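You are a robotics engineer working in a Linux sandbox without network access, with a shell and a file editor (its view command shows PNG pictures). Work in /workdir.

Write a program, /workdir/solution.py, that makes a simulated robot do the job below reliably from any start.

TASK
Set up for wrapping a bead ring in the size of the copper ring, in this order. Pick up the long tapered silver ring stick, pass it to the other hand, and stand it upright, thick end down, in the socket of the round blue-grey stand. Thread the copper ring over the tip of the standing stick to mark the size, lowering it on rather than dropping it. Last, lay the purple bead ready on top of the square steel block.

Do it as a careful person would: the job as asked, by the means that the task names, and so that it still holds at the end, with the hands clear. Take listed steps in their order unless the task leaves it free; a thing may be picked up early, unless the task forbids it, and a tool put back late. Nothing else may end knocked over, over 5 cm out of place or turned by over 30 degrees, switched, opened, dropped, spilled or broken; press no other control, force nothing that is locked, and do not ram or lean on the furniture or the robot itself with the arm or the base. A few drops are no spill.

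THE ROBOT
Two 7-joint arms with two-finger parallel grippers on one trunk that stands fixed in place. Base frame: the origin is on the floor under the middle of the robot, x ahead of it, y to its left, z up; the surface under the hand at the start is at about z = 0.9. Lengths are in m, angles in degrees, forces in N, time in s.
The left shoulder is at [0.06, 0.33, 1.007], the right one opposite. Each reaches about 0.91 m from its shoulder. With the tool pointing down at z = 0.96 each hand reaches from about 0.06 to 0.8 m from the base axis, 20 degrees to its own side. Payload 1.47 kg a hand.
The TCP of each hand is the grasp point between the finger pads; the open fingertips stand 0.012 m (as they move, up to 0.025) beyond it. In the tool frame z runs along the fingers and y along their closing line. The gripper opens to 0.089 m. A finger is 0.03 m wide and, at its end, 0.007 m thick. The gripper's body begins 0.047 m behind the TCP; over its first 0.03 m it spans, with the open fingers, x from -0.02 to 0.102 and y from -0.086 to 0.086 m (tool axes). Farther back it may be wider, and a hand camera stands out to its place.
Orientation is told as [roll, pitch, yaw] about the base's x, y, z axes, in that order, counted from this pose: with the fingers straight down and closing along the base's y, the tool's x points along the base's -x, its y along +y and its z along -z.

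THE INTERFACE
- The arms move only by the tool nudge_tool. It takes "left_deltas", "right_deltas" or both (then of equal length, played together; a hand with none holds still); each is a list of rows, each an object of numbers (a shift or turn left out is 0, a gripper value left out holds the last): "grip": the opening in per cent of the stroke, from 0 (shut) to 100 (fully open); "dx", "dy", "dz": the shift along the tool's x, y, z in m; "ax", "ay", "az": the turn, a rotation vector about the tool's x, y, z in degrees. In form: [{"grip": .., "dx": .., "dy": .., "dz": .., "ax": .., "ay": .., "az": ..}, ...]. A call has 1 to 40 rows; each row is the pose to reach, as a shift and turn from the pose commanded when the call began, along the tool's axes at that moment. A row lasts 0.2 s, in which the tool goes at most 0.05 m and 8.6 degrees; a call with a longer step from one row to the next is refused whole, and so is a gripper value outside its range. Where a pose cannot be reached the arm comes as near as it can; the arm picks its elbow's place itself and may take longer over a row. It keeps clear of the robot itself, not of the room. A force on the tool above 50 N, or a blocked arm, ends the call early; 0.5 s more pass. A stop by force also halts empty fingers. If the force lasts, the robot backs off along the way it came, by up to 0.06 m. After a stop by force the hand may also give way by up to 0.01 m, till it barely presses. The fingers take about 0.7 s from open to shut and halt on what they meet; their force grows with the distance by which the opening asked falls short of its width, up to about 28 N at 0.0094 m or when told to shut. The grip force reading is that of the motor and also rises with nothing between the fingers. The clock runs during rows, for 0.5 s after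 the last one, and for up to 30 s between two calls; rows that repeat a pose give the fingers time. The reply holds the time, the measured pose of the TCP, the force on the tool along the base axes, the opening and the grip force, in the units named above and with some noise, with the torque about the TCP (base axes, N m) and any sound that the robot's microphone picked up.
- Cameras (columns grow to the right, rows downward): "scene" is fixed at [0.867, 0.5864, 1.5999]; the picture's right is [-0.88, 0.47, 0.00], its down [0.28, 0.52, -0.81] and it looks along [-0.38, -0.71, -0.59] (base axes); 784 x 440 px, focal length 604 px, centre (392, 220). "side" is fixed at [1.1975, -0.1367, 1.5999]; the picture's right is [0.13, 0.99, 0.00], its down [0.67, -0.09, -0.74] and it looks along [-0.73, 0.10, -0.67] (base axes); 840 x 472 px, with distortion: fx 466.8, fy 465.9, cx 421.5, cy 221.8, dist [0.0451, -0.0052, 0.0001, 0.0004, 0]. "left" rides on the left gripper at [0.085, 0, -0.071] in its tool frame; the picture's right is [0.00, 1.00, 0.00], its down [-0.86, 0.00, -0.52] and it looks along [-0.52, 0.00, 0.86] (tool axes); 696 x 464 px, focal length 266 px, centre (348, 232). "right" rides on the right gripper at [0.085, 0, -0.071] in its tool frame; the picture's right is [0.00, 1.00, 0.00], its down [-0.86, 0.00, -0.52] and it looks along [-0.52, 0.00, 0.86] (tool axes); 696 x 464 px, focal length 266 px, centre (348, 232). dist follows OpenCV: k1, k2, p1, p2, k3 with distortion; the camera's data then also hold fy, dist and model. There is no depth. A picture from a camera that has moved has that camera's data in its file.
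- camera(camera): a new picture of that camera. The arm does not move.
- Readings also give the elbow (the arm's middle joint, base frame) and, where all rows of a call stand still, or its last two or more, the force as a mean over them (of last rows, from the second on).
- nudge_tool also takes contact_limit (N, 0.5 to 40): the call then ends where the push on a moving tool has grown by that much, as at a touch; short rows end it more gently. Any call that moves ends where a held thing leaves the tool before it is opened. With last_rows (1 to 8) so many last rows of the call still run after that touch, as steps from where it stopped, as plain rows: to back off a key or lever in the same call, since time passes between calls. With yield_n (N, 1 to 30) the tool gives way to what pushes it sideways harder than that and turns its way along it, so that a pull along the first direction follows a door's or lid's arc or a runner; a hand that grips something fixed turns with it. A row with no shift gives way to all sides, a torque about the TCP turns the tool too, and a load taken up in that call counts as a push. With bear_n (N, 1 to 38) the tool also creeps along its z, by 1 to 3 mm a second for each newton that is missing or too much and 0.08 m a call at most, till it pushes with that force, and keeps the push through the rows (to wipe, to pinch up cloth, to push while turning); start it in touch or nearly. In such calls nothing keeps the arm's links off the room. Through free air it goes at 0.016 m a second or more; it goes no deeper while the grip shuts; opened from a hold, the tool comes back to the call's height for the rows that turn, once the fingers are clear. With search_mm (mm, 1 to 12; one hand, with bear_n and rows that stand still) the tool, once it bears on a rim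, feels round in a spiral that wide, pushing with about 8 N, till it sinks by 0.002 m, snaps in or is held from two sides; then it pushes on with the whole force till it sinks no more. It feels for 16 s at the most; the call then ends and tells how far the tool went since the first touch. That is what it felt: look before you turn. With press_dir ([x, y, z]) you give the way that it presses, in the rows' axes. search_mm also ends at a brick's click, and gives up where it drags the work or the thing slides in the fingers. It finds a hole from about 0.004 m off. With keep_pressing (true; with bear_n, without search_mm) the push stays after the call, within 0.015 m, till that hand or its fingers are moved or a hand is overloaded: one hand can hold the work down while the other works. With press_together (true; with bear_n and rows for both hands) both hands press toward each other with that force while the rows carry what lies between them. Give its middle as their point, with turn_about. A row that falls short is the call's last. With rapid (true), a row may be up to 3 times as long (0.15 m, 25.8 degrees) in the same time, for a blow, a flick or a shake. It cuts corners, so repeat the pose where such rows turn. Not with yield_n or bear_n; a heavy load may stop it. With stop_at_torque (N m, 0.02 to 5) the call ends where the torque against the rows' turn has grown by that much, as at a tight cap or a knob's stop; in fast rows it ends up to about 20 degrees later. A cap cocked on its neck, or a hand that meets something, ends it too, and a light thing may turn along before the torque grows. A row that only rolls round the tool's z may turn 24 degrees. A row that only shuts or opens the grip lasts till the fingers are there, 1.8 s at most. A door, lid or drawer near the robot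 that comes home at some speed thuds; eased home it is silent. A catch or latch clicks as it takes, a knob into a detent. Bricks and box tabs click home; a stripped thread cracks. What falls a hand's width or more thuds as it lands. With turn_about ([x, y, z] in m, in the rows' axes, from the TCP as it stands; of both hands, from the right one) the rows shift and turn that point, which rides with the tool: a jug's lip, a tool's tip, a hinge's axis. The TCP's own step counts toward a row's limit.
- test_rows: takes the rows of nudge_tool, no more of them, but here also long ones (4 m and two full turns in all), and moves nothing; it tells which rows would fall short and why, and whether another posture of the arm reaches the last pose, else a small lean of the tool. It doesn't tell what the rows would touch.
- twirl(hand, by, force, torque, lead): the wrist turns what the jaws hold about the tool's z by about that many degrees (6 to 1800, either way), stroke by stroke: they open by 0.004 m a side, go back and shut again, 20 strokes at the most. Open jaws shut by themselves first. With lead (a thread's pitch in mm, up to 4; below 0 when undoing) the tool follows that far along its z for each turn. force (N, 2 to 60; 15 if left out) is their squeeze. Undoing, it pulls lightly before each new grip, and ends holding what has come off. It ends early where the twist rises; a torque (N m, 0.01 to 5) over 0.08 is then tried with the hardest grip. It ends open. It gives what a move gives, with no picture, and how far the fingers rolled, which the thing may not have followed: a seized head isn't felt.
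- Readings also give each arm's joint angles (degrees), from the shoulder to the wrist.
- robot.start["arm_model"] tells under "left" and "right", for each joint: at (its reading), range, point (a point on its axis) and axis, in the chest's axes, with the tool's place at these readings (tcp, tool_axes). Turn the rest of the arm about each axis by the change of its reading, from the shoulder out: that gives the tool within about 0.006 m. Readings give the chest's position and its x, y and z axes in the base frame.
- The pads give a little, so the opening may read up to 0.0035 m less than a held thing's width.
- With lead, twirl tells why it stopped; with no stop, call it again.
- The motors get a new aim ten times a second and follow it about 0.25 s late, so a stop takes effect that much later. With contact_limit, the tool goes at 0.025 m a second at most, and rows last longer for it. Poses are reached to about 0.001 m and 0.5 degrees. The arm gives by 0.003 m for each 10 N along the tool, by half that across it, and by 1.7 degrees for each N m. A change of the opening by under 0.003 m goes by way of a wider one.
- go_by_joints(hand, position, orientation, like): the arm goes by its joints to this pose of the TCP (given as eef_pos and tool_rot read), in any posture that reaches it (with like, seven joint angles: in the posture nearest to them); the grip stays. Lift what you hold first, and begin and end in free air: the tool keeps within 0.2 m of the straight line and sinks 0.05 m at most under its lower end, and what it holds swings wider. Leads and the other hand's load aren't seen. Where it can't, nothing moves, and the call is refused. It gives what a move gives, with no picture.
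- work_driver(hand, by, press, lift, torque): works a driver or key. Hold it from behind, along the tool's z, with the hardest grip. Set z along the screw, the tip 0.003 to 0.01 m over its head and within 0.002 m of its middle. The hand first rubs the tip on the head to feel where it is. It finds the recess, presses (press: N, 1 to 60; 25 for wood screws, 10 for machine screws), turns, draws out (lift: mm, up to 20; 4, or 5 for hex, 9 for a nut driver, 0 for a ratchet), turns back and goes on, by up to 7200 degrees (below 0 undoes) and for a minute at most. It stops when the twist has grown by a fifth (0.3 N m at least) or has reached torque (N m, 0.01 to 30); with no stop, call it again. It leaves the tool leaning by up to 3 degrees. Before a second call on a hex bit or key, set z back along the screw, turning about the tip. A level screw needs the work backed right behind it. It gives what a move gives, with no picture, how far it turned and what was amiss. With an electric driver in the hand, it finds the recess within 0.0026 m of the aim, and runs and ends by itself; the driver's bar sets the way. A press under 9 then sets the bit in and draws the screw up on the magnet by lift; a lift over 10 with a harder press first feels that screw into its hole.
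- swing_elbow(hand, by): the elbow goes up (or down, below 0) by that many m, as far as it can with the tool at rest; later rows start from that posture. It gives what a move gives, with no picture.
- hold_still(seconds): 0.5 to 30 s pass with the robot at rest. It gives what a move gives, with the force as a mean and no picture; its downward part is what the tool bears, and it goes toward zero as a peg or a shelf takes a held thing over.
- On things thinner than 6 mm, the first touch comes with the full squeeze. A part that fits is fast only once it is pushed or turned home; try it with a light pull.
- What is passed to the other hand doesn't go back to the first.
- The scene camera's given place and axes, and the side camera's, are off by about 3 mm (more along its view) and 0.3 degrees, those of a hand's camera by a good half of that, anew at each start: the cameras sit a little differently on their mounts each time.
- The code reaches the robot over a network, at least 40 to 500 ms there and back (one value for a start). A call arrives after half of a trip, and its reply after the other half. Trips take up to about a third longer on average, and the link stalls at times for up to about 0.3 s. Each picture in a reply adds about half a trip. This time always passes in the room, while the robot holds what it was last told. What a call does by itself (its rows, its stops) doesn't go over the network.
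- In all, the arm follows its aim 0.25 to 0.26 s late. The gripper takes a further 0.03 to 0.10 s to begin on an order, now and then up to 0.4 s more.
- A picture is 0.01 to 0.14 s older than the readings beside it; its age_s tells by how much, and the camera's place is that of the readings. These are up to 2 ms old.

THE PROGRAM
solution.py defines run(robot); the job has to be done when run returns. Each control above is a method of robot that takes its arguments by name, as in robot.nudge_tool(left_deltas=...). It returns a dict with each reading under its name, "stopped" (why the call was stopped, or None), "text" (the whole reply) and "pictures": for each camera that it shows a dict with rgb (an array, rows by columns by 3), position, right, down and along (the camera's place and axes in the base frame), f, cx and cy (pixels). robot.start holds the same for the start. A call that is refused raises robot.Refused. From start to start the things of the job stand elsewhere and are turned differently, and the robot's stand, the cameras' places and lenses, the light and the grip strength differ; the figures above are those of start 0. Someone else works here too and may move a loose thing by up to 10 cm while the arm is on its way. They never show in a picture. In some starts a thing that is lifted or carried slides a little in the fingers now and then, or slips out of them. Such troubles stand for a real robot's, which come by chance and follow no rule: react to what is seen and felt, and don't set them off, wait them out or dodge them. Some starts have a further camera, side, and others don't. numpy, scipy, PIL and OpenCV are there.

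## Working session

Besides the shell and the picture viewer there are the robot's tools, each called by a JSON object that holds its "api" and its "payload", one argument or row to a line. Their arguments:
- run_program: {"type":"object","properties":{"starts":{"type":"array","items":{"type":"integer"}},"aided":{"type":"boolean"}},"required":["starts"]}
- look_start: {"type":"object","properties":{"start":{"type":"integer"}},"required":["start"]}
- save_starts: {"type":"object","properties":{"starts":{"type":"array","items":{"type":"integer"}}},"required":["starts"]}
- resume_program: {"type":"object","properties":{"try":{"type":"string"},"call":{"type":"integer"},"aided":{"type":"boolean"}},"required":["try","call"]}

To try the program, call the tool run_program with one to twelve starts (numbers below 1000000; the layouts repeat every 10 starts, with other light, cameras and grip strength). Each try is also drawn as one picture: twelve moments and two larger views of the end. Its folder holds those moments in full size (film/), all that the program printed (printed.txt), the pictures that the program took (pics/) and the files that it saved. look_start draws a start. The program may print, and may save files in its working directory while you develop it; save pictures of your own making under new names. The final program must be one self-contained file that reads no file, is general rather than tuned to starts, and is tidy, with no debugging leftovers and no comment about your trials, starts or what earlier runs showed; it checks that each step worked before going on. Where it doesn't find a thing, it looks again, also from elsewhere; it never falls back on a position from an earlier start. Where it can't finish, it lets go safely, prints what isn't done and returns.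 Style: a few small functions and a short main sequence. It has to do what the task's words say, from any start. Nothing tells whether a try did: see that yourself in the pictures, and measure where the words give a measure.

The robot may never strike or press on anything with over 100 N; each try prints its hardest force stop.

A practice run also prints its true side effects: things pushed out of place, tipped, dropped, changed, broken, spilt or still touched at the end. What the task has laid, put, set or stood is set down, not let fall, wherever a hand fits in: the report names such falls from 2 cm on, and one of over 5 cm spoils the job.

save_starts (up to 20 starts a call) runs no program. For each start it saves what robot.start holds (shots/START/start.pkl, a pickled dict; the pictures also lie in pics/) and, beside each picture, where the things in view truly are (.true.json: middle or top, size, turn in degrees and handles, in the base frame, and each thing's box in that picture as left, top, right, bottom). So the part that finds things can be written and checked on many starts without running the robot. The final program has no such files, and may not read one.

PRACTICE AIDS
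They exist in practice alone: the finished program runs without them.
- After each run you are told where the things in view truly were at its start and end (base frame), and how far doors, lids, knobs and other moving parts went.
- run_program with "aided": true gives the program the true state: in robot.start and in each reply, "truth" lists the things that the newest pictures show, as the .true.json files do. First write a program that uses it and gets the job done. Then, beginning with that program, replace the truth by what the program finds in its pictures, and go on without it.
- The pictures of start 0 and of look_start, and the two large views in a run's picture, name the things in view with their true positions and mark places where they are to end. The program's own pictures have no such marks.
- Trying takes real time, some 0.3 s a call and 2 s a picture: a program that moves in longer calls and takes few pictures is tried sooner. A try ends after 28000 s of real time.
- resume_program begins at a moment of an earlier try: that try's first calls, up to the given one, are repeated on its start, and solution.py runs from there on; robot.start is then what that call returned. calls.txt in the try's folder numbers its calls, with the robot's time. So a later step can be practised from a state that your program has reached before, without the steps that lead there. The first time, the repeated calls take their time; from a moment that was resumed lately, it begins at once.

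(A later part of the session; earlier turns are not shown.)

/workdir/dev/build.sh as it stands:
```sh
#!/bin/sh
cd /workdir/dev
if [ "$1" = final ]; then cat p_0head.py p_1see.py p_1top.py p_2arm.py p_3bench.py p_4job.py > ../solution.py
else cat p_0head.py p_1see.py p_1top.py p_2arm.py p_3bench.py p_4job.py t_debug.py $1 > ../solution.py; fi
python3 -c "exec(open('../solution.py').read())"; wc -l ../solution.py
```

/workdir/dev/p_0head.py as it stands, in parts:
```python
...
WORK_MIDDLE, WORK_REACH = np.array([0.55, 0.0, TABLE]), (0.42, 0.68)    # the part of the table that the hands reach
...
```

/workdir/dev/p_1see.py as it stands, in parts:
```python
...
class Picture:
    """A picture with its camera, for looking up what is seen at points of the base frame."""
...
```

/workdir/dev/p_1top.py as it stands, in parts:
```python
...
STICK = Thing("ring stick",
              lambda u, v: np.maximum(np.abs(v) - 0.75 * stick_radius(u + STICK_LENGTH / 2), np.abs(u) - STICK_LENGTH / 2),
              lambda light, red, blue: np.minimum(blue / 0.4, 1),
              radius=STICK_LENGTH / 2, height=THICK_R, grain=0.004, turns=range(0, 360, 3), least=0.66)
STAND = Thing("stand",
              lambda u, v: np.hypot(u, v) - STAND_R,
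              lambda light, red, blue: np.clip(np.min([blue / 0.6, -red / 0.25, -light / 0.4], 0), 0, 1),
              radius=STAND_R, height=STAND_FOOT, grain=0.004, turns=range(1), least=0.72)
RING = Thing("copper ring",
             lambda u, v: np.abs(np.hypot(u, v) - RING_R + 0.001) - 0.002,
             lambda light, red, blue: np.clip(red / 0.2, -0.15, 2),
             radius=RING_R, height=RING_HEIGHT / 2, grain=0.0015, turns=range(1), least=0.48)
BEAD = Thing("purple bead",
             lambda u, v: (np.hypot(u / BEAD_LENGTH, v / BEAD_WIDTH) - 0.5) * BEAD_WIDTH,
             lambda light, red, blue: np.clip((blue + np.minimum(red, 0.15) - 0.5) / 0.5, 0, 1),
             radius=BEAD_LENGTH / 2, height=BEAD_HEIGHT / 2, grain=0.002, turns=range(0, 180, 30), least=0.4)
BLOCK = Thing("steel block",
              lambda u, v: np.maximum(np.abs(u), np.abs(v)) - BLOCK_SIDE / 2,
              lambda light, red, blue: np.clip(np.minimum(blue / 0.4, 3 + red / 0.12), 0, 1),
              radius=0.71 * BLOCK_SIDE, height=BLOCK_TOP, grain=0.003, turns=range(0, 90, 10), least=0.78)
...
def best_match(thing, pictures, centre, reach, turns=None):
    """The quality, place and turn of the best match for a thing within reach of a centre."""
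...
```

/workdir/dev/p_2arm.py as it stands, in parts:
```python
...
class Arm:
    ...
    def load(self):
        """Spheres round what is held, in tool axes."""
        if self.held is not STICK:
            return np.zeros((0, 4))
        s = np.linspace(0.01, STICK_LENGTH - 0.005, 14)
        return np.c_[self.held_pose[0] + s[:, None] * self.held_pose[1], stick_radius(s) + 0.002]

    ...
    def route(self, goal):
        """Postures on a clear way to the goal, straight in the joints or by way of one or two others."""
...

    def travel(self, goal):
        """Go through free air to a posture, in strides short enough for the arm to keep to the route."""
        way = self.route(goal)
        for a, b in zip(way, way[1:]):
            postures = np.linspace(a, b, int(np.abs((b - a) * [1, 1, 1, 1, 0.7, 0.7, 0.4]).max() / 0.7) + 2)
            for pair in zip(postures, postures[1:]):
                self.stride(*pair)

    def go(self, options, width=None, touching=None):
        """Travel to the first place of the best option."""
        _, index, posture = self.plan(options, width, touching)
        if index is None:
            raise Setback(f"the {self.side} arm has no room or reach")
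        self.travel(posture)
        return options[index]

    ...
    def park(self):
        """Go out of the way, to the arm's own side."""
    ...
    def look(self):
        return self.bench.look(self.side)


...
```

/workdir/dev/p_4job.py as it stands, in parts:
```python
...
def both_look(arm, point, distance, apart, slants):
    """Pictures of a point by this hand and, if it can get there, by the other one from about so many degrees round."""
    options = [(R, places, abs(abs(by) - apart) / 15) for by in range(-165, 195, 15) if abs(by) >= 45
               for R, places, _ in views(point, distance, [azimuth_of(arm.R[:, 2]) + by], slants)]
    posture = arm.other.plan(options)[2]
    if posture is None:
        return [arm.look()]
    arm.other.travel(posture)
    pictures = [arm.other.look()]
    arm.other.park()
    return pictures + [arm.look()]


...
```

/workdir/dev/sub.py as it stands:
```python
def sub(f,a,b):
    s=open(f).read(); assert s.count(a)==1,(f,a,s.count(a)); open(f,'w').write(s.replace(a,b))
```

View /workdir/dev/a.png

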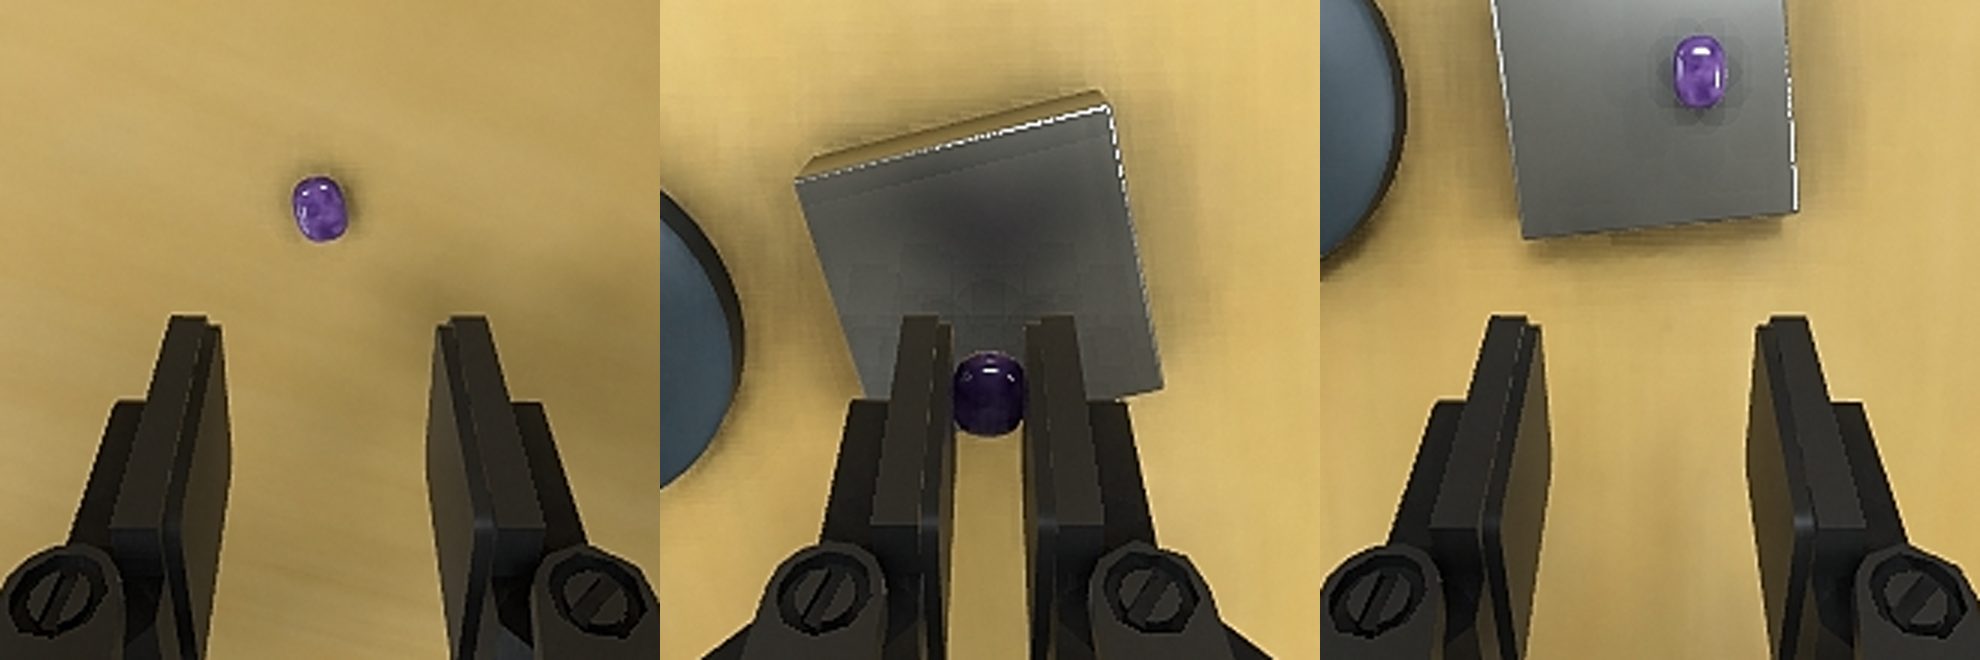

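```bash
cd /workdir/dev; python3 - <<'E'
from sub import sub
sub('p_2arm.py','''    def travel(self, goal):
        """Go through free air to a posture, in strides short enough for the arm to keep to the route."""
        way = self.route(goal)
''','''    def travel(self, way):
        """Go through these postures, in strides short enough for the arm to keep to the way."""
''')
sub('p_2arm.py','self.travel(posture)','self.travel(self.route(posture))')
sub('p_4job.py','''    arm.other.travel(posture)
    pictures = [arm.other.look()]
    arm.other.park()
    return pictures + [arm.look()]
''','''    way = arm.other.route(posture)
    arm.other.travel(way)
    picture = arm.other.look()
    arm.other.travel(way[::-1])
    return [picture, arm.look()]
''')
E
./build.sh; ./lg '026_start5009' 26 80 | cut -c1-200; cat moved.py; python3 moved.py '026_*' 2>&1 | tail -12
```

```text
1136 ../solution.py
 27 nudge r t57.7 [0.7927, -0.2375, 0.9364] [0.0, 20.1, 179.9] F [0.37, 0.33, -0.08] w 0.055
 28 nudge r t60.6 [0.7925, -0.2369, 0.9258] [0.0, 20.1, 179.9] F [0.4, 0.7, 1.0] w 0.055 stopped in row 11 (right hand): TOUCH
 29 nudge r t62.4 [0.7928, -0.2366, 0.9292] [0.0, 20.4, 179.9] F [-0.69, 0.02, 2.9] w 0.0215
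 30 nudge r t64.3 [0.7931, -0.2367, 0.9852] [0.0, 20.1, 179.9] F [-0.11, -0.01, -2.46] w 0.0215
 31 nudge l t66.7 [0.1997, 0.6203, 1.2498] [0.0, -0.1, -120.1] F [0.08, 0.03, 0.06] w 0.0546
FIT pass_stick.held stick_score q 1.37 origin [0.5873 0.1307 0.9779] d [ 7. 11.5 -1.9] axis [-0.055 -0.081 0.995] was [-0.003 0.002 1. ] mid [0.5793 0.119 1.1222]
 40 nudge r t88.4 [0.571, 0.1047, 1.1217] [1.2, -65.8, 58.7] F [-0.04, -0.22, -2.23] w 0.0213
FIT pass_stick.held stick_score q 1.25 origin [0.5803 0.122 0.9805] d [0.7 0.9 0.8] axis [ 0.001 -0.004 1. ] was [ 0.005 -0.002 1. ] mid [0.5804 0.1214 1.1255]
 43 nudge r t95.1 [0.5692, 0.1031, 1.1217] [1.2, -65.8, 58.7] F [-0.17, -0.05, -2.09] w 0.0213
 44 nudge l t99.3 [0.5746, 0.1213, 1.0667] [0.0, -60.1, -29.7] F [0.48, -0.11, 0.09] w 0.0546
 45 nudge l t101.0 [0.5746, 0.1215, 1.0666] [0.0, -60.1, -29.7] F [0.19, 0.22, 0.05] w 0.0247
 46 nudge r t103.4 [0.5693, 0.1031, 1.1222] [0.2, -65.5, 59.6] F [0.03, 0.13, -0.1] w 0.0543
 47 nudge r t107.3 [0.538, 0.0478, 1.1511] [0.2, -65.5, 59.7] F [-0.01, -0.14, -0.08] w 0.0543
 52 nudge l t122.2 [0.3994, -0.0668, 1.0754] [0.2, -60.2, -74.9] F [-0.11, 0.2, -2.49] w 0.0241
FIT line_up_stick.upright stand_score q 0.43 origin [ 0.3999 -0.0699 0.8996] d [-0.1 0.1 -0.4] axis [0.001 0.001 1. ] was [0. 0. 1.] mid
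FIT line_up_stick.held stick_score q 1.34 origin [ 0.3999 -0.0709 0.9836] d [-0.8 0.1 -5.4] axis [0.009 0.008 1. ] was [-0.002 -0.001 1. ] mid [ 0.4013 -0.0697 1.1286]
 64 nudge l t159.8 [0.3993, -0.0664, 1.0814] [1.0, -60.1, -75.6] F [-0.02, -0.01, -2.33] w 0.0241
FIT line_up_stick.upright stand_score q 0.41 origin [ 0.399 -0.0704 0.8999] d [-1. -0.5 -0.1] axis [-0. -0.001 1. ] was [0. 0. 1.] mid
FIT line_up_stick.held stick_score q 1.36 origin [ 0.4001 -0.0706 0.9895] d [-0. -0.3 -0.5] axis [0.006 0.002 1. ] was [0.003 0.004 1. ] mid [ 0.401 -0.0703 1.1345]
 74 nudge l t185.7 [0.4089, -0.0629, 1.0759] [-18.3, -58.6, -58.9] F [-0.11, 0.06, -2.61] w 0.0241
 75 nudge l t187.4 [0.4098, -0.0635, 1.0582] [-18.3, -58.6, -59.0] F [0.15, 0.09, -2.27] w 0.0241
 76 nudge l t189.6 [0.4089, -0.0639, 1.0508] [-18.3, -58.6, -58.9] F [-0.2, 0.7, -0.4] w 0.0241 stopped in row 8 (left hand): TOUCH
 77 nudge l t196.8 [0.4002, -0.0658, 1.029] [1.6, -60.1, -75.9] F [-0.31, -0.15, -2.36] w 0.0241
 78 nudge l t204.7 [0.4005, -0.0668, 1.0067] [1.8, -60.1, -76.5] F [-2.01, 0.38, 4.63] w 0.0241
 79 nudge l t207.8 [0.4005, -0.0668, 1.0067] [1.8, -60.1, -76.5] F [0.29, -0.09, -0.04] w 0.0553
 80 nudge l t211.7 [0.3841, -0.0076, 1.0379] [1.8, -60.2, -76.5] F [-0.07, 0.0, -0.18] w 0.0553
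import sys,pickle,glob,numpy as np,os
np.set_printoptions(precision=3,suppress=True)
for pat in sys.argv[1:]:
  for run in sorted(glob.glob(f'/workdir/runs/{pat}')):
    if not os.path.exists(run+'/rec.pkl'): continue
    last={}; out=[]
    for r in pickle.load(open(run+'/rec.pkl','rb')):
        if r['kind']=='match' and not (np.isscalar(r['reach']) and r['reach']<.05):
            p=r['out'][1]; t=r['thing']
            if t in last and np.linalg.norm((p-last[t])[1 if 'stick' in t else 0:])>.008: out.append(f"{t}@{r['n']} {last[t][:2]}->{p[:2]} q{r['out'][0]:.2f}")
            last[t]=p
        if r['kind']=='fit' and r['who'].endswith('held'):
            d=np.linalg.norm(r['out'][0]-r['origin'])*1e3; a=np.degrees(np.arccos(min(1,r['out'][1]@r['axis'])))
            if d>3.5 or a>(3 if 'stick' in r['match'] else 8): out.append(f"{r['who']}@{r['n']} {d:.1f}mm {a:.0f}deg q{r['out'][2]:.2f}")
    if out: print(run.split('/')[-1],'; '.join(out))
026_start5005 pass_stick.held@37 11.1mm 4deg q1.46; line_up_stick.held@82 4.1mm 0deg q1.30
026_start5009 pass_stick.held@39 13.6mm 6deg q1.37; line_up_stick.held@63 5.5mm 1deg q1.34
```

```bash
cd /workdir/dev; python3 - <<'E'
import pickle,glob,numpy as np,collections,os
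d=collections.defaultdict(list)
for run in sorted(glob.glob('../runs/0[12]*')):
    if not os.path.exists(run+'/rec.pkl'): continue
    n=int(run.split('start')[-1]); seen=set()
    for r in pickle.load(open(run+'/rec.pkl','rb')):
        if r['kind']=='match' and len(r['pics'])>1 and r['thing'] not in seen:
            seen.add(r['thing']); d[n%10,r['thing']].append((r['out'][1][:2],run.split('/')[-1]))
c=0
for k,v in sorted(d.items()):
    m=np.median([x[0] for x in v],0)
    for p,run in v:
        c+=1
        if np.linalg.norm(p-m)>.012: print(k,run,p.round(3),m.round(3))
print(c)
E
cat > noside.py <<'E'
import sys,pickle,glob
for f in ('p_0head.py','p_1see.py','p_1top.py'): exec(open(f).read())
np.set_printoptions(precision=3,suppress=True)
TH={t.name:t for t in (STICK,STAND,RING,BEAD,BLOCK)}
for run in sorted(glob.glob('../runs/'+sys.argv[1])):
    recs=[r for r in pickle.load(open(run+'/rec.pkl','rb')) if r['kind']=='match'][:5]
    pics=[Picture(*pickle.load(open(run+'/'+t,'rb'))) for t in recs[0]['pics'] if 'side' not in t]
    out=[]
    for r in recs:
        q,p,t=best_match(TH[r['thing']],pics,WORK_MIDDLE,WORK_REACH); out.append('%s %.2f/%.2f %.0fmm'%(r['thing'].split()[-1],q,r['out'][0],1e3*np.linalg.norm(p-r['out'][1])))
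    print(run[-4:],len(pics),' | '.join(out),flush=True)
E
python3 noside.py '026_*'
```

```text
(2, 'ring stick') 026_start5002 [ 0.747 -0.085] [ 0.734 -0.085]
(8, 'ring stick') 026_start5008 [ 0.738 -0.085] [ 0.725 -0.086]
500
5000 5 stick 0.78/0.79 10mm | stand 0.91/0.91 0mm | ring 0.71/0.71 0mm | bead 0.79/0.79 0mm | block 0.91/0.91 0mm
5001 5 stick 0.79/0.78 1mm | stand 0.90/0.90 0mm | ring 0.82/0.82 0mm | bead 0.82/0.81 1mm | block 0.87/0.87 0mm
5002 5 stick 0.78/0.80 11mm | stand 0.91/0.91 0mm | ring 0.66/0.65 0mm | bead 0.79/0.79 0mm | block 0.91/0.91 0mm
5003 5 stick 0.76/0.79 2mm | stand 0.91/0.91 0mm | ring 0.84/0.84 0mm | bead 0.87/0.87 0mm | block 0.92/0.92 0mm
5004 5 stick 0.81/0.81 2mm | stand 0.89/0.89 0mm | ring 0.72/0.72 0mm | bead 0.86/0.86 0mm | block 0.90/0.90 0mm
5005 5 stick 0.76/0.76 0mm | stand 0.91/0.91 0mm | ring 0.65/0.65 0mm | bead 0.77/0.77 0mm | block 0.92/0.92 0mm
5006 5 stick 0.77/0.77 0mm | stand 0.91/0.91 0mm | ring 0.71/0.72 0mm | bead 0.80/0.80 0mm | block 0.90/0.90 0mm
5007 5 stick 0.75/0.76 5mm | stand 0.90/0.90 0mm | ring 0.80/0.80 0mm | bead 0.75/0.75 0mm | block 0.90/0.90 0mm
5008 5 stick 0.77/0.80 8mm | stand 0.91/0.91 0mm | ring 0.79/0.78 0mm | bead 0.76/0.76 0mm | block 0.91/0.91 0mm
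5009 5 stick 0.74/0.78 1mm | stand 0.89/0.89 0mm | ring 0.76/0.76 0mm | bead 0.87/0.87 0mm | block 0.92/0.92 0mm
```

```bash
cd /workdir/dev; ./build.sh final; python3 -m pyflakes ../solution.py 2>&1 | head; grep -nE "open\(|pickle|truth|import " ../solution.py; awk 'length>135' ../solution.py | wc -l; python3 - <<'E'
import ast,re
src=open('../solution.py').read(); t=ast.parse(src)
names=[n.name for n in ast.walk(t) if isinstance(n,(ast.FunctionDef,ast.ClassDef))]+[x.id for n in t.body if isinstance(n,ast.Assign) for x in ast.walk(n.targets[0]) if isinstance(x,ast.Name)]
print('unused:',[n for n in names if len(re.findall(r'\b'+n+r'\b',src))<2])
print(sorted([(n.end_lineno-n.lineno+1,n.name) for n in ast.walk(t) if isinstance(n,ast.FunctionDef)])[-6:])
E
```

```text
1071 ../solution.py
python3.13: No module named pyflakes
2:from contextlib import suppress
3:from dataclasses import dataclass
4:from itertools import product
6:import cv2
7:import numpy as np
8:from scipy.spatial.transform import Rotation
1
unused: ['run']
[(18, 'matches'), (19, 'thread_ring'), (21, 'fit_pose'), (21, 'plan'), (22, 'pass_stick'), (23, 'route')]
```

{"api": "run_program", "payload": {
  "starts": [61010,72311,83422,94533,15644,26755,37866,48977,59088,60199,71303,82405]
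}}

```text
start 61010: the program ran to its end; ended at 322 s after 123 calls; force stops 0; side effects: none; picture: runs/027_start61010/film.png
truly, at the start (base frame, m): ring stick middle [0.737, -0.086, 0.91], turned 90.0 degrees; ring stick stand socket top [0.35, 0.08, 0.912], turned -90.0 degrees; copper ring middle [0.362, 0.162, 0.903], turned -112.0 degrees; amethyst bead middle [0.206, -0.213, 0.903], turned -151.0 degrees; steel bench block top [0.586, -0.002, 0.919], turned 5.0 degrees; ring stick stand middle [0.35, 0.08, 0.93], turned -90.0 degrees; jade bead middle [0.42, -0.17, 0.903], turned -90.0 degrees; steel bench block middle [0.586, -0.002, 0.909], turned 13.0 degrees
truly, at the end (base frame, m): ring stick middle [0.351, 0.08, 1.057], turned -82.0 degrees; ring stick stand socket top [0.351, 0.08, 0.912], turned -90.0 degrees; copper ring middle [0.35, 0.08, 1.069], turned -110.0 degrees; amethyst bead middle [0.587, 0.001, 0.922], turned -135.0 degrees; steel bench block top [0.586, -0.002, 0.919], turned 5.0 degrees
truly, parts that move: green ring box lid turns from 0 (shut) to 95 (open) degrees: -0 at the start, -0 to -0 on the way, -0 at the end; wire nippers handle turns from 20 (shut) to 0 (open) degrees: 20 at the start, 20 to 20 on the way, 20 at the end; chain-nose pliers handle turns from 34 (shut) to 0 (open) degrees: 34 at the start, 34 to 34 on the way, 34 at the end

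start 72311: the program ran to its end; ended at 290 s after 118 calls; force stops 0; side effects: none; picture: runs/027_start72311/film.png
truly, at the start (base frame, m): ring stick middle [0.787, -0.236, 0.91], turned 90.0 degrees; ring stick stand socket top [0.4, -0.07, 0.912], turned -90.0 degrees; copper ring middle [0.454, 0.058, 0.903], turned 124.0 degrees; amethyst bead middle [0.417, -0.375, 0.903], turned -11.0 degrees; steel bench block top [0.711, -0.11, 0.919], turned -77.0 degrees; ring stick stand middle [0.4, -0.07, 0.93], turned -90.0 degrees; jade bead middle [0.47, -0.32, 0.903], turned -90.0 degrees; steel bench block middle [0.711, -0.11, 0.909], turned -69.0 degrees
truly, at the end (base frame, m): ring stick middle [0.401, -0.069, 1.057], turned -68.0 degrees; ring stick stand socket top [0.401, -0.069, 0.912], turned -90.0 degrees; copper ring middle [0.401, -0.069, 1.068], turned 155.0 degrees; amethyst bead middle [0.711, -0.112, 0.922], turned 170.0 degrees; steel bench block top [0.711, -0.11, 0.919], turned -77.0 degrees
truly, parts that move: green ring box lid turns from 0 (shut) to 95 (open) degrees: -0 at the start, -0 to -0 on the way, -0 at the end; wire nippers handle turns from 20 (shut) to 0 (open) degrees: 20 at the start, 20 to 20 on the way, 20 at the end; chain-nose pliers handle turns from 34 (shut) to 0 (open) degrees: 34 at the start, 34 to 34 on the way, 34 at the end

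start 83422: the program ran to its end; ended at 357 s after 134 calls; force stops 0; side effects: none; picture: runs/027_start83422/film.png
truly, at the start (base frame, m): ring stick middle [0.737, -0.086, 0.91], turned 90.0 degrees; ring stick stand socket top [0.35, 0.08, 0.912], turned -90.0 degrees; copper ring middle [0.289, 0.252, 0.903], turned 166.0 degrees; amethyst bead middle [0.272, -0.245, 0.903], turned 155.0 degrees; steel bench block top [0.534, -0.078, 0.919], turned -40.0 degrees; ring stick stand middle [0.35, 0.08, 0.93], turned -90.0 degrees; jade bead middle [0.42, -0.17, 0.903], turned -90.0 degrees; steel bench block middle [0.534, -0.078, 0.909], turned -32.0 degrees
truly, at the end (base frame, m): ring stick middle [0.352, 0.079, 1.057], turned -99.0 degrees; ring stick stand socket top [0.352, 0.079, 0.912], turned -90.0 degrees; copper ring middle [0.352, 0.079, 1.067], turned -133.0 degrees; amethyst bead middle [0.533, -0.078, 0.922], turned 94.0 degrees; steel bench block top [0.534, -0.078, 0.919], turned -40.0 degrees
truly, parts that move: green ring box lid turns from 0 (shut) to 95 (open) degrees: -0 at the start, -0 to -0 on the way, -0 at the end; wire nippers handle turns from 20 (shut) to 0 (open) degrees: 20 at the start, 20 to 20 on the way, 20 at the end; chain-nose pliers handle turns from 34 (shut) to 0 (open) degrees: 34 at the start, 34 to 34 on the way, 34 at the end
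Setback: the right arm finds no clear way.

start 94533: the program ran to its end; ended at 354 s after 126 calls; force stops 0; side effects: none; picture: runs/027_start94533/film.png
truly, at the start (base frame, m): ring stick middle [0.787, 0.264, 0.91], turned 90.0 degrees; ring stick stand socket top [0.4, 0.43, 0.912], turned -90.0 degrees; copper ring middle [0.477, 0.375, 0.903], turned 62.0 degrees; amethyst bead middle [0.439, 0.223, 0.903], turned 49.0 degrees; steel bench block top [0.612, 0.072, 0.919], turned -132.0 degrees; ring stick stand middle [0.4, 0.43, 0.93], turned -90.0 degrees; jade bead middle [0.47, 0.18, 0.903], turned -90.0 degrees; steel bench block middle [0.612, 0.072, 0.909], turned -124.0 degrees
truly, at the end (base frame, m): ring stick middle [0.4, 0.429, 1.057], turned -161.0 degrees; ring stick stand socket top [0.4, 0.429, 0.912], turned -90.0 degrees; copper ring middle [0.4, 0.429, 1.066], turned -168.0 degrees; amethyst bead middle [0.613, 0.073, 0.922], turned 49.0 degrees; steel bench block top [0.612, 0.072, 0.919], turned -132.0 degrees; ring stick stand middle [0.4, 0.429, 0.93], turned -90.0 degrees
truly, parts that move: chain-nose pliers handle turns from 34 (shut) to 0 (open) degrees: 34 at the start, 34 to 34 on the way, 34 at the end; wire nippers handle turns from 20 (shut) to 0 (open) degrees: 20 at the start, 20 to 20 on the way, 20 at the end

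start 15644: the program ran to its end; ended at 297 s after 115 calls; force stops 0; side effects: none; picture: runs/027_start15644/film.png
truly, at the start (base frame, m): ring stick middle [0.787, -0.136, 0.91], turned 90.0 degrees; ring stick stand socket top [0.4, 0.03, 0.912], turned -90.0 degrees; copper ring middle [0.29, 0.192, 0.903], turned 49.0 degrees; amethyst bead middle [0.486, 0.036, 0.903], turned -116.0 degrees; steel bench block top [0.52, -0.04, 0.919], turned 98.0 degrees; ring stick stand middle [0.4, 0.03, 0.93], turned -90.0 degrees; jade bead middle [0.47, -0.22, 0.903], turned -90.0 degrees; steel bench block middle [0.52, -0.04, 0.909], turned 106.0 degrees
truly, at the end (base frame, m): ring stick middle [0.401, 0.03, 1.057], turned -67.0 degrees; ring stick stand socket top [0.4, 0.03, 0.912], turned -90.0 degrees; copper ring middle [0.401, 0.03, 1.067], turned 139.0 degrees; amethyst bead middle [0.52, -0.04, 0.922], turned -115.0 degrees; steel bench block top [0.52, -0.04, 0.919], turned 98.0 degrees
truly, parts that move: green ring box lid turns from 0 (shut) to 95 (open) degrees: -0 at the start, -0 to -0 on the way, -0 at the end; wire nippers handle turns from 20 (shut) to 0 (open) degrees: 20 at the start, 20 to 20 on the way, 20 at the end; chain-nose pliers handle turns from 34 (shut) to 0 (open) degrees: 34 at the start, 34 to 34 on the way, 34 at the end

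start 26755: the program ran to its end; ended at 319 s after 125 calls; force stops 0; side effects: none; picture: runs/027_start26755/film.png
truly, at the start (base frame, m): ring stick middle [0.737, -0.086, 0.91], turned 90.0 degrees; ring stick stand socket top [0.35, 0.08, 0.912], turned -90.0 degrees; copper ring middle [0.305, 0.24, 0.903], turned -123.0 degrees; amethyst bead middle [0.202, -0.151, 0.903], turned -113.0 degrees; steel bench block top [0.619, 0.124, 0.919], turned 119.0 degrees; jade bead middle [0.42, -0.17, 0.903], turned -90.0 degrees; ring stick stand middle [0.35, 0.08, 0.93], turned -90.0 degrees; steel bench block middle [0.619, 0.124, 0.909], turned 127.0 degrees
truly, at the end (base frame, m): ring stick middle [0.352, 0.08, 1.057], turned -84.0 degrees; ring stick stand socket top [0.352, 0.08, 0.912], turned -90.0 degrees; copper ring middle [0.352, 0.08, 1.067], turned -30.0 degrees; amethyst bead middle [0.619, 0.126, 0.922], turned -70.0 degrees; steel bench block top [0.619, 0.124, 0.919], turned 119.0 degrees
truly, parts that move: green ring box lid turns from 0 (shut) to 95 (open) degrees: -0 at the start, -0 to -0 on the way, -0 at the end; wire nippers handle turns from 20 (shut) to 0 (open) degrees: 20 at the start, 20 to 20 on the way, 20 at the end; chain-nose pliers handle turns from 34 (shut) to 0 (open) degrees: 34 at the start, 34 to 34 on the way, 34 at the end

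start 37866: the program ran to its end; ended at 344 s after 125 calls; force stops 0; side effects: none; picture: runs/027_start37866/film.png
truly, at the start (base frame, m): ring stick middle [0.737, -0.086, 0.91], turned 90.0 degrees; ring stick stand socket top [0.35, 0.08, 0.912], turned -90.0 degrees; copper ring middle [0.4, 0.234, 0.903], turned -14.0 degrees; amethyst bead middle [0.263, 0.05, 0.903], turned 36.0 degrees; steel bench block top [0.496, -0.239, 0.919], turned -51.0 degrees; ring stick stand middle [0.35, 0.08, 0.93], turned -90.0 degrees; jade bead middle [0.42, -0.17, 0.903], turned -90.0 degrees; steel bench block middle [0.496, -0.239, 0.909], turned -43.0 degrees
truly, at the end (base frame, m): ring stick middle [0.351, 0.08, 1.057], turned -98.0 degrees; ring stick stand socket top [0.35, 0.08, 0.912], turned -90.0 degrees; copper ring middle [0.351, 0.08, 1.068], turned 98.0 degrees; amethyst bead middle [0.495, -0.239, 0.922], turned -23.0 degrees; steel bench block top [0.496, -0.239, 0.919], turned -51.0 degrees
truly, parts that move: green ring box lid turns from 0 (shut) to 95 (open) degrees: -0 at the start, -0 to -0 on the way, -0 at the end; wire nippers handle turns from 20 (shut) to 0 (open) degrees: 20 at the start, 20 to 20 on the way, 20 at the end; chain-nose pliers handle turns from 34 (shut) to 0 (open) degrees: 34 at the start, 34 to 34 on the way, 34 at the end

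start 48977: the program ran to its end; ended at 300 s after 122 calls; force stops 0; side effects: none; picture: runs/027_start48977/film.png
truly, at the start (base frame, m): ring stick middle [0.787, -0.236, 0.91], turned 90.0 degrees; ring stick stand socket top [0.4, -0.07, 0.912], turned -90.0 degrees; copper ring middle [0.259, -0.099, 0.903], turned 153.0 degrees; amethyst bead middle [0.369, -0.165, 0.903], turned 146.0 degrees; steel bench block top [0.581, -0.174, 0.919], turned -163.0 degrees; jade bead middle [0.47, -0.32, 0.903], turned -90.0 degrees; ring stick stand middle [0.4, -0.07, 0.93], turned -90.0 degrees; steel bench block middle [0.581, -0.174, 0.909], turned -155.0 degrees
truly, at the end (base frame, m): ring stick middle [0.402, -0.069, 1.057], turned -68.0 degrees; ring stick stand socket top [0.402, -0.069, 0.912], turned -90.0 degrees; copper ring middle [0.402, -0.069, 1.066], turned 104.0 degrees; amethyst bead middle [0.581, -0.176, 0.922], turned 106.0 degrees; steel bench block top [0.581, -0.174, 0.919], turned -163.0 degrees
truly, parts that move: green ring box lid turns from 0 (shut) to 95 (open) degrees: -0 at the start, -0 to -0 on the way, -0 at the end; wire nippers handle turns from 20 (shut) to 0 (open) degrees: 20 at the start, 20 to 20 on the way, 20 at the end; chain-nose pliers handle turns from 34 (shut) to 0 (open) degrees: 34 at the start, 34 to 34 on the way, 34 at the end

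start 59088: the program ran to its end; ended at 294 s after 115 calls; force stops 0; side effects: none; picture: runs/027_start59088/film.png
truly, at the start (base frame, m): ring stick middle [0.737, -0.086, 0.91], turned 90.0 degrees; ring stick stand socket top [0.35, 0.08, 0.912], turned -90.0 degrees; copper ring middle [0.378, 0.192, 0.903], turned 155.0 degrees; amethyst bead middle [0.212, -0.161, 0.903], turned 116.0 degrees; steel bench block top [0.493, -0.223, 0.919], turned -33.0 degrees; jade bead middle [0.42, -0.17, 0.903], turned -90.0 degrees; steel bench block middle [0.493, -0.223, 0.909], turned -25.0 degrees; ring stick stand middle [0.35, 0.08, 0.93], turned -90.0 degrees
truly, at the end (base frame, m): ring stick middle [0.347, 0.082, 1.057], turned 7.0 degrees; ring stick stand socket top [0.348, 0.082, 0.912], turned -90.0 degrees; copper ring middle [0.347, 0.082, 1.068], turned -115.0 degrees; amethyst bead middle [0.494, -0.224, 0.922], turned 117.0 degrees; steel bench block top [0.493, -0.223, 0.919], turned -33.0 degrees
truly, parts that move: green ring box lid turns from 0 (shut) to 95 (open) degrees: -0 at the start, -0 to -0 on the way, -0 at the end; wire nippers handle turns from 20 (shut) to 0 (open) degrees: 20 at the start, 20 to 20 on the way, 20 at the end; chain-nose pliers handle turns from 34 (shut) to 0 (open) degrees: 34 at the start, 34 to 34 on the way, 34 at the end

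start 60199: the program ran to its end; ended at 316 s after 119 calls; force stops 0; side effects: none; picture: runs/027_start60199/film.png
truly, at the start (base frame, m): ring stick middle [0.787, -0.236, 0.91], turned 90.0 degrees; ring stick stand socket top [0.4, -0.07, 0.912], turned -90.0 degrees; copper ring middle [0.41, 0.218, 0.903], turned -128.0 degrees; amethyst bead middle [0.442, -0.434, 0.903], turned -145.0 degrees; steel bench block top [0.504, -0.067, 0.919], turned -2.0 degrees; jade bead middle [0.47, -0.32, 0.903], turned -90.0 degrees; ring stick stand middle [0.4, -0.07, 0.93], turned -90.0 degrees; steel bench block middle [0.504, -0.067, 0.909], turned 6.0 degrees
truly, at the end (base frame, m): ring stick middle [0.402, -0.07, 1.057], turned -66.0 degrees; ring stick stand socket top [0.402, -0.07, 0.912], turned -90.0 degrees; copper ring middle [0.402, -0.07, 1.068], turned -83.0 degrees; amethyst bead middle [0.505, -0.065, 0.922], turned -84.0 degrees; steel bench block top [0.504, -0.067, 0.919], turned -2.0 degrees
truly, parts that move: green ring box lid turns from 0 (shut) to 95 (open) degrees: -0 at the start, -0 to -0 on the way, -0 at the end; wire nippers handle turns from 20 (shut) to 0 (open) degrees: 20 at the start, 20 to 20 on the way, 20 at the end; chain-nose pliers handle turns from 34 (shut) to 0 (open) degrees: 34 at the start, 34 to 34 on the way, 34 at the end

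start 71303: the program ran to its end; ended at 307 s after 120 calls; force stops 0; side effects: none; picture: runs/027_start71303/film.png
truly, at the start (base frame, m): ring stick middle [0.787, 0.264, 0.91], turned 90.0 degrees; ring stick stand socket top [0.4, 0.43, 0.912], turned -90.0 degrees; copper ring middle [0.477, 0.375, 0.903], turned 62.0 degrees; amethyst bead middle [0.439, 0.223, 0.903], turned 49.0 degrees; steel bench block top [0.612, 0.072, 0.919], turned -132.0 degrees; ring stick stand middle [0.4, 0.43, 0.93], turned -90.0 degrees; jade bead middle [0.47, 0.18, 0.903], turned -90.0 degrees; steel bench block middle [0.612, 0.072, 0.909], turned -124.0 degrees
truly, at the end (base frame, m): ring stick middle [0.4, 0.429, 1.057], turned -143.0 degrees; ring stick stand socket top [0.4, 0.429, 0.912], turned -90.0 degrees; copper ring middle [0.4, 0.429, 1.067], turned -178.0 degrees; amethyst bead middle [0.614, 0.074, 0.922], turned 34.0 degrees; steel bench block top [0.612, 0.072, 0.919], turned -132.0 degrees; ring stick stand middle [0.4, 0.429, 0.93], turned -90.0 degrees
truly, parts that move: chain-nose pliers handle turns from 34 (shut) to 0 (open) degrees: 34 at the start, 34 to 34 on the way, 34 at the end; wire nippers handle turns from 20 (shut) to 0 (open) degrees: 20 at the start, 20 to 20 on the way, 20 at the end

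start 82405: the program ran to its end; ended at 305 s after 116 calls; force stops 0; side effects: none; picture: runs/027_start82405/film.png
truly, at the start (base frame, m): ring stick middle [0.737, -0.086, 0.91], turned 90.0 degrees; ring stick stand socket top [0.35, 0.08, 0.912], turned -90.0 degrees; copper ring middle [0.305, 0.24, 0.903], turned -123.0 degrees; amethyst bead middle [0.202, -0.151, 0.903], turned -113.0 degrees; steel bench block top [0.619, 0.124, 0.919], turned 119.0 degrees; ring stick stand middle [0.35, 0.08, 0.93], turned -90.0 degrees; jade bead middle [0.42, -0.17, 0.903], turned -90.0 degrees; steel bench block middle [0.619, 0.124, 0.909], turned 127.0 degrees
truly, at the end (base frame, m): ring stick middle [0.349, 0.081, 1.057], turned 7.0 degrees; ring stick stand socket top [0.349, 0.081, 0.912], turned -90.0 degrees; copper ring middle [0.349, 0.081, 1.067], turned -27.0 degrees; amethyst bead middle [0.617, 0.125, 0.922], turned -53.0 degrees; steel bench block top [0.619, 0.124, 0.919], turned 119.0 degrees
truly, parts that move: green ring box lid turns from 0 (shut) to 95 (open) degrees: -0 at the start, -0 to -0 on the way, -0 at the end; wire nippers handle turns from 20 (shut) to 0 (open) degrees: 20 at the start, 20 to 20 on the way, 20 at the end; chain-nose pliers handle turns from 34 (shut) to 0 (open) degrees: 34 at the start, 34 to 34 on the way, 34 at the end
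```

View /workdir/runs/027_start83422/film.png

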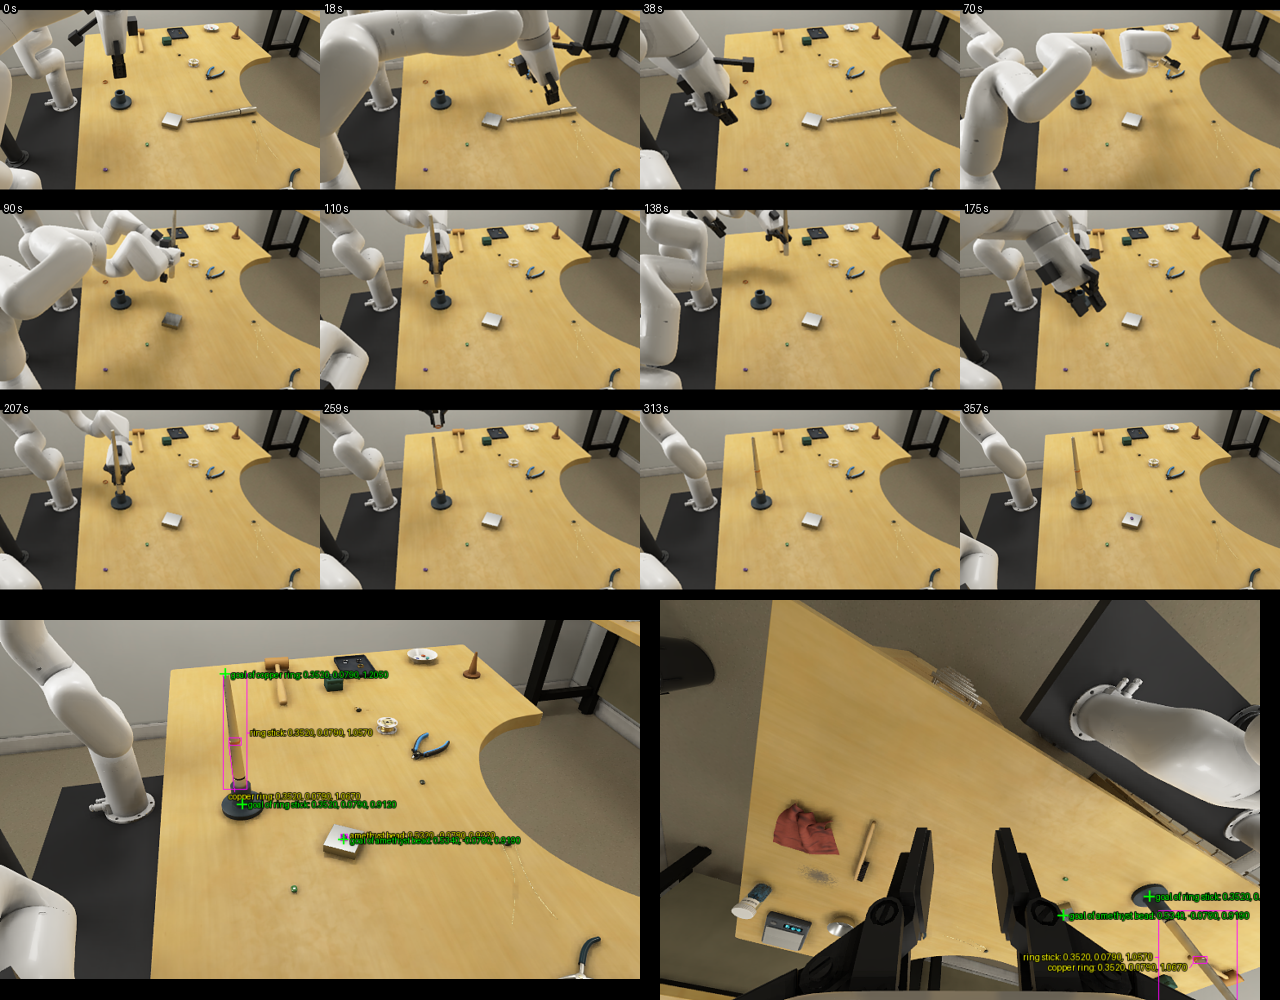

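```bash
cd /workdir/runs; cut -c1-170 027_start83422/calls.txt | sed -n 44,70p; grep -ihE "stopped|block|left the tool|thud" 027_*/calls.txt | cut -c1-200 | head -10; cat 027_*/printed.txt; python3 - <<'E'
import glob,cv2,numpy as np
t=[cv2.resize(cv2.imread(sorted(glob.glob(r+'/film/*.png'))[-1]),(560,350)) for r in sorted(glob.glob('027_*'))]
cv2.imwrite('/workdir/dev/a.png',np.vstack([np.hstack(t[i:i+3]) for i in range(0,12,3)]))
E
```

```text
44 99.9 s go_by_joints
45 101.5 s go_by_joints
46 104.9 s go_by_joints
47 106.3 s go_by_joints
48 109.7 s nudge_tool
49 129.3 s go_by_joints
50 129.4 s camera
51 129.6 s camera
52 133.4 s go_by_joints
53 133.5 s camera
54 136.1 s go_by_joints
55 138.4 s go_by_joints
56 138.5 s camera
57 142.1 s go_by_joints
58 143.7 s go_by_joints
59 145.2 s go_by_joints
60 145.3 s camera
61 147.9 s go_by_joints
62 149.9 s go_by_joints
63 153.7 s go_by_joints
64 157.0 s nudge_tool
65 174.6 s go_by_joints
66 176.5 s go_by_joints
67 177.7 s go_by_joints
68 178.9 s go_by_joints
69 178.9 s camera
70 181.0 s go_by_joints
Setback: the right arm finds no clear way.
```

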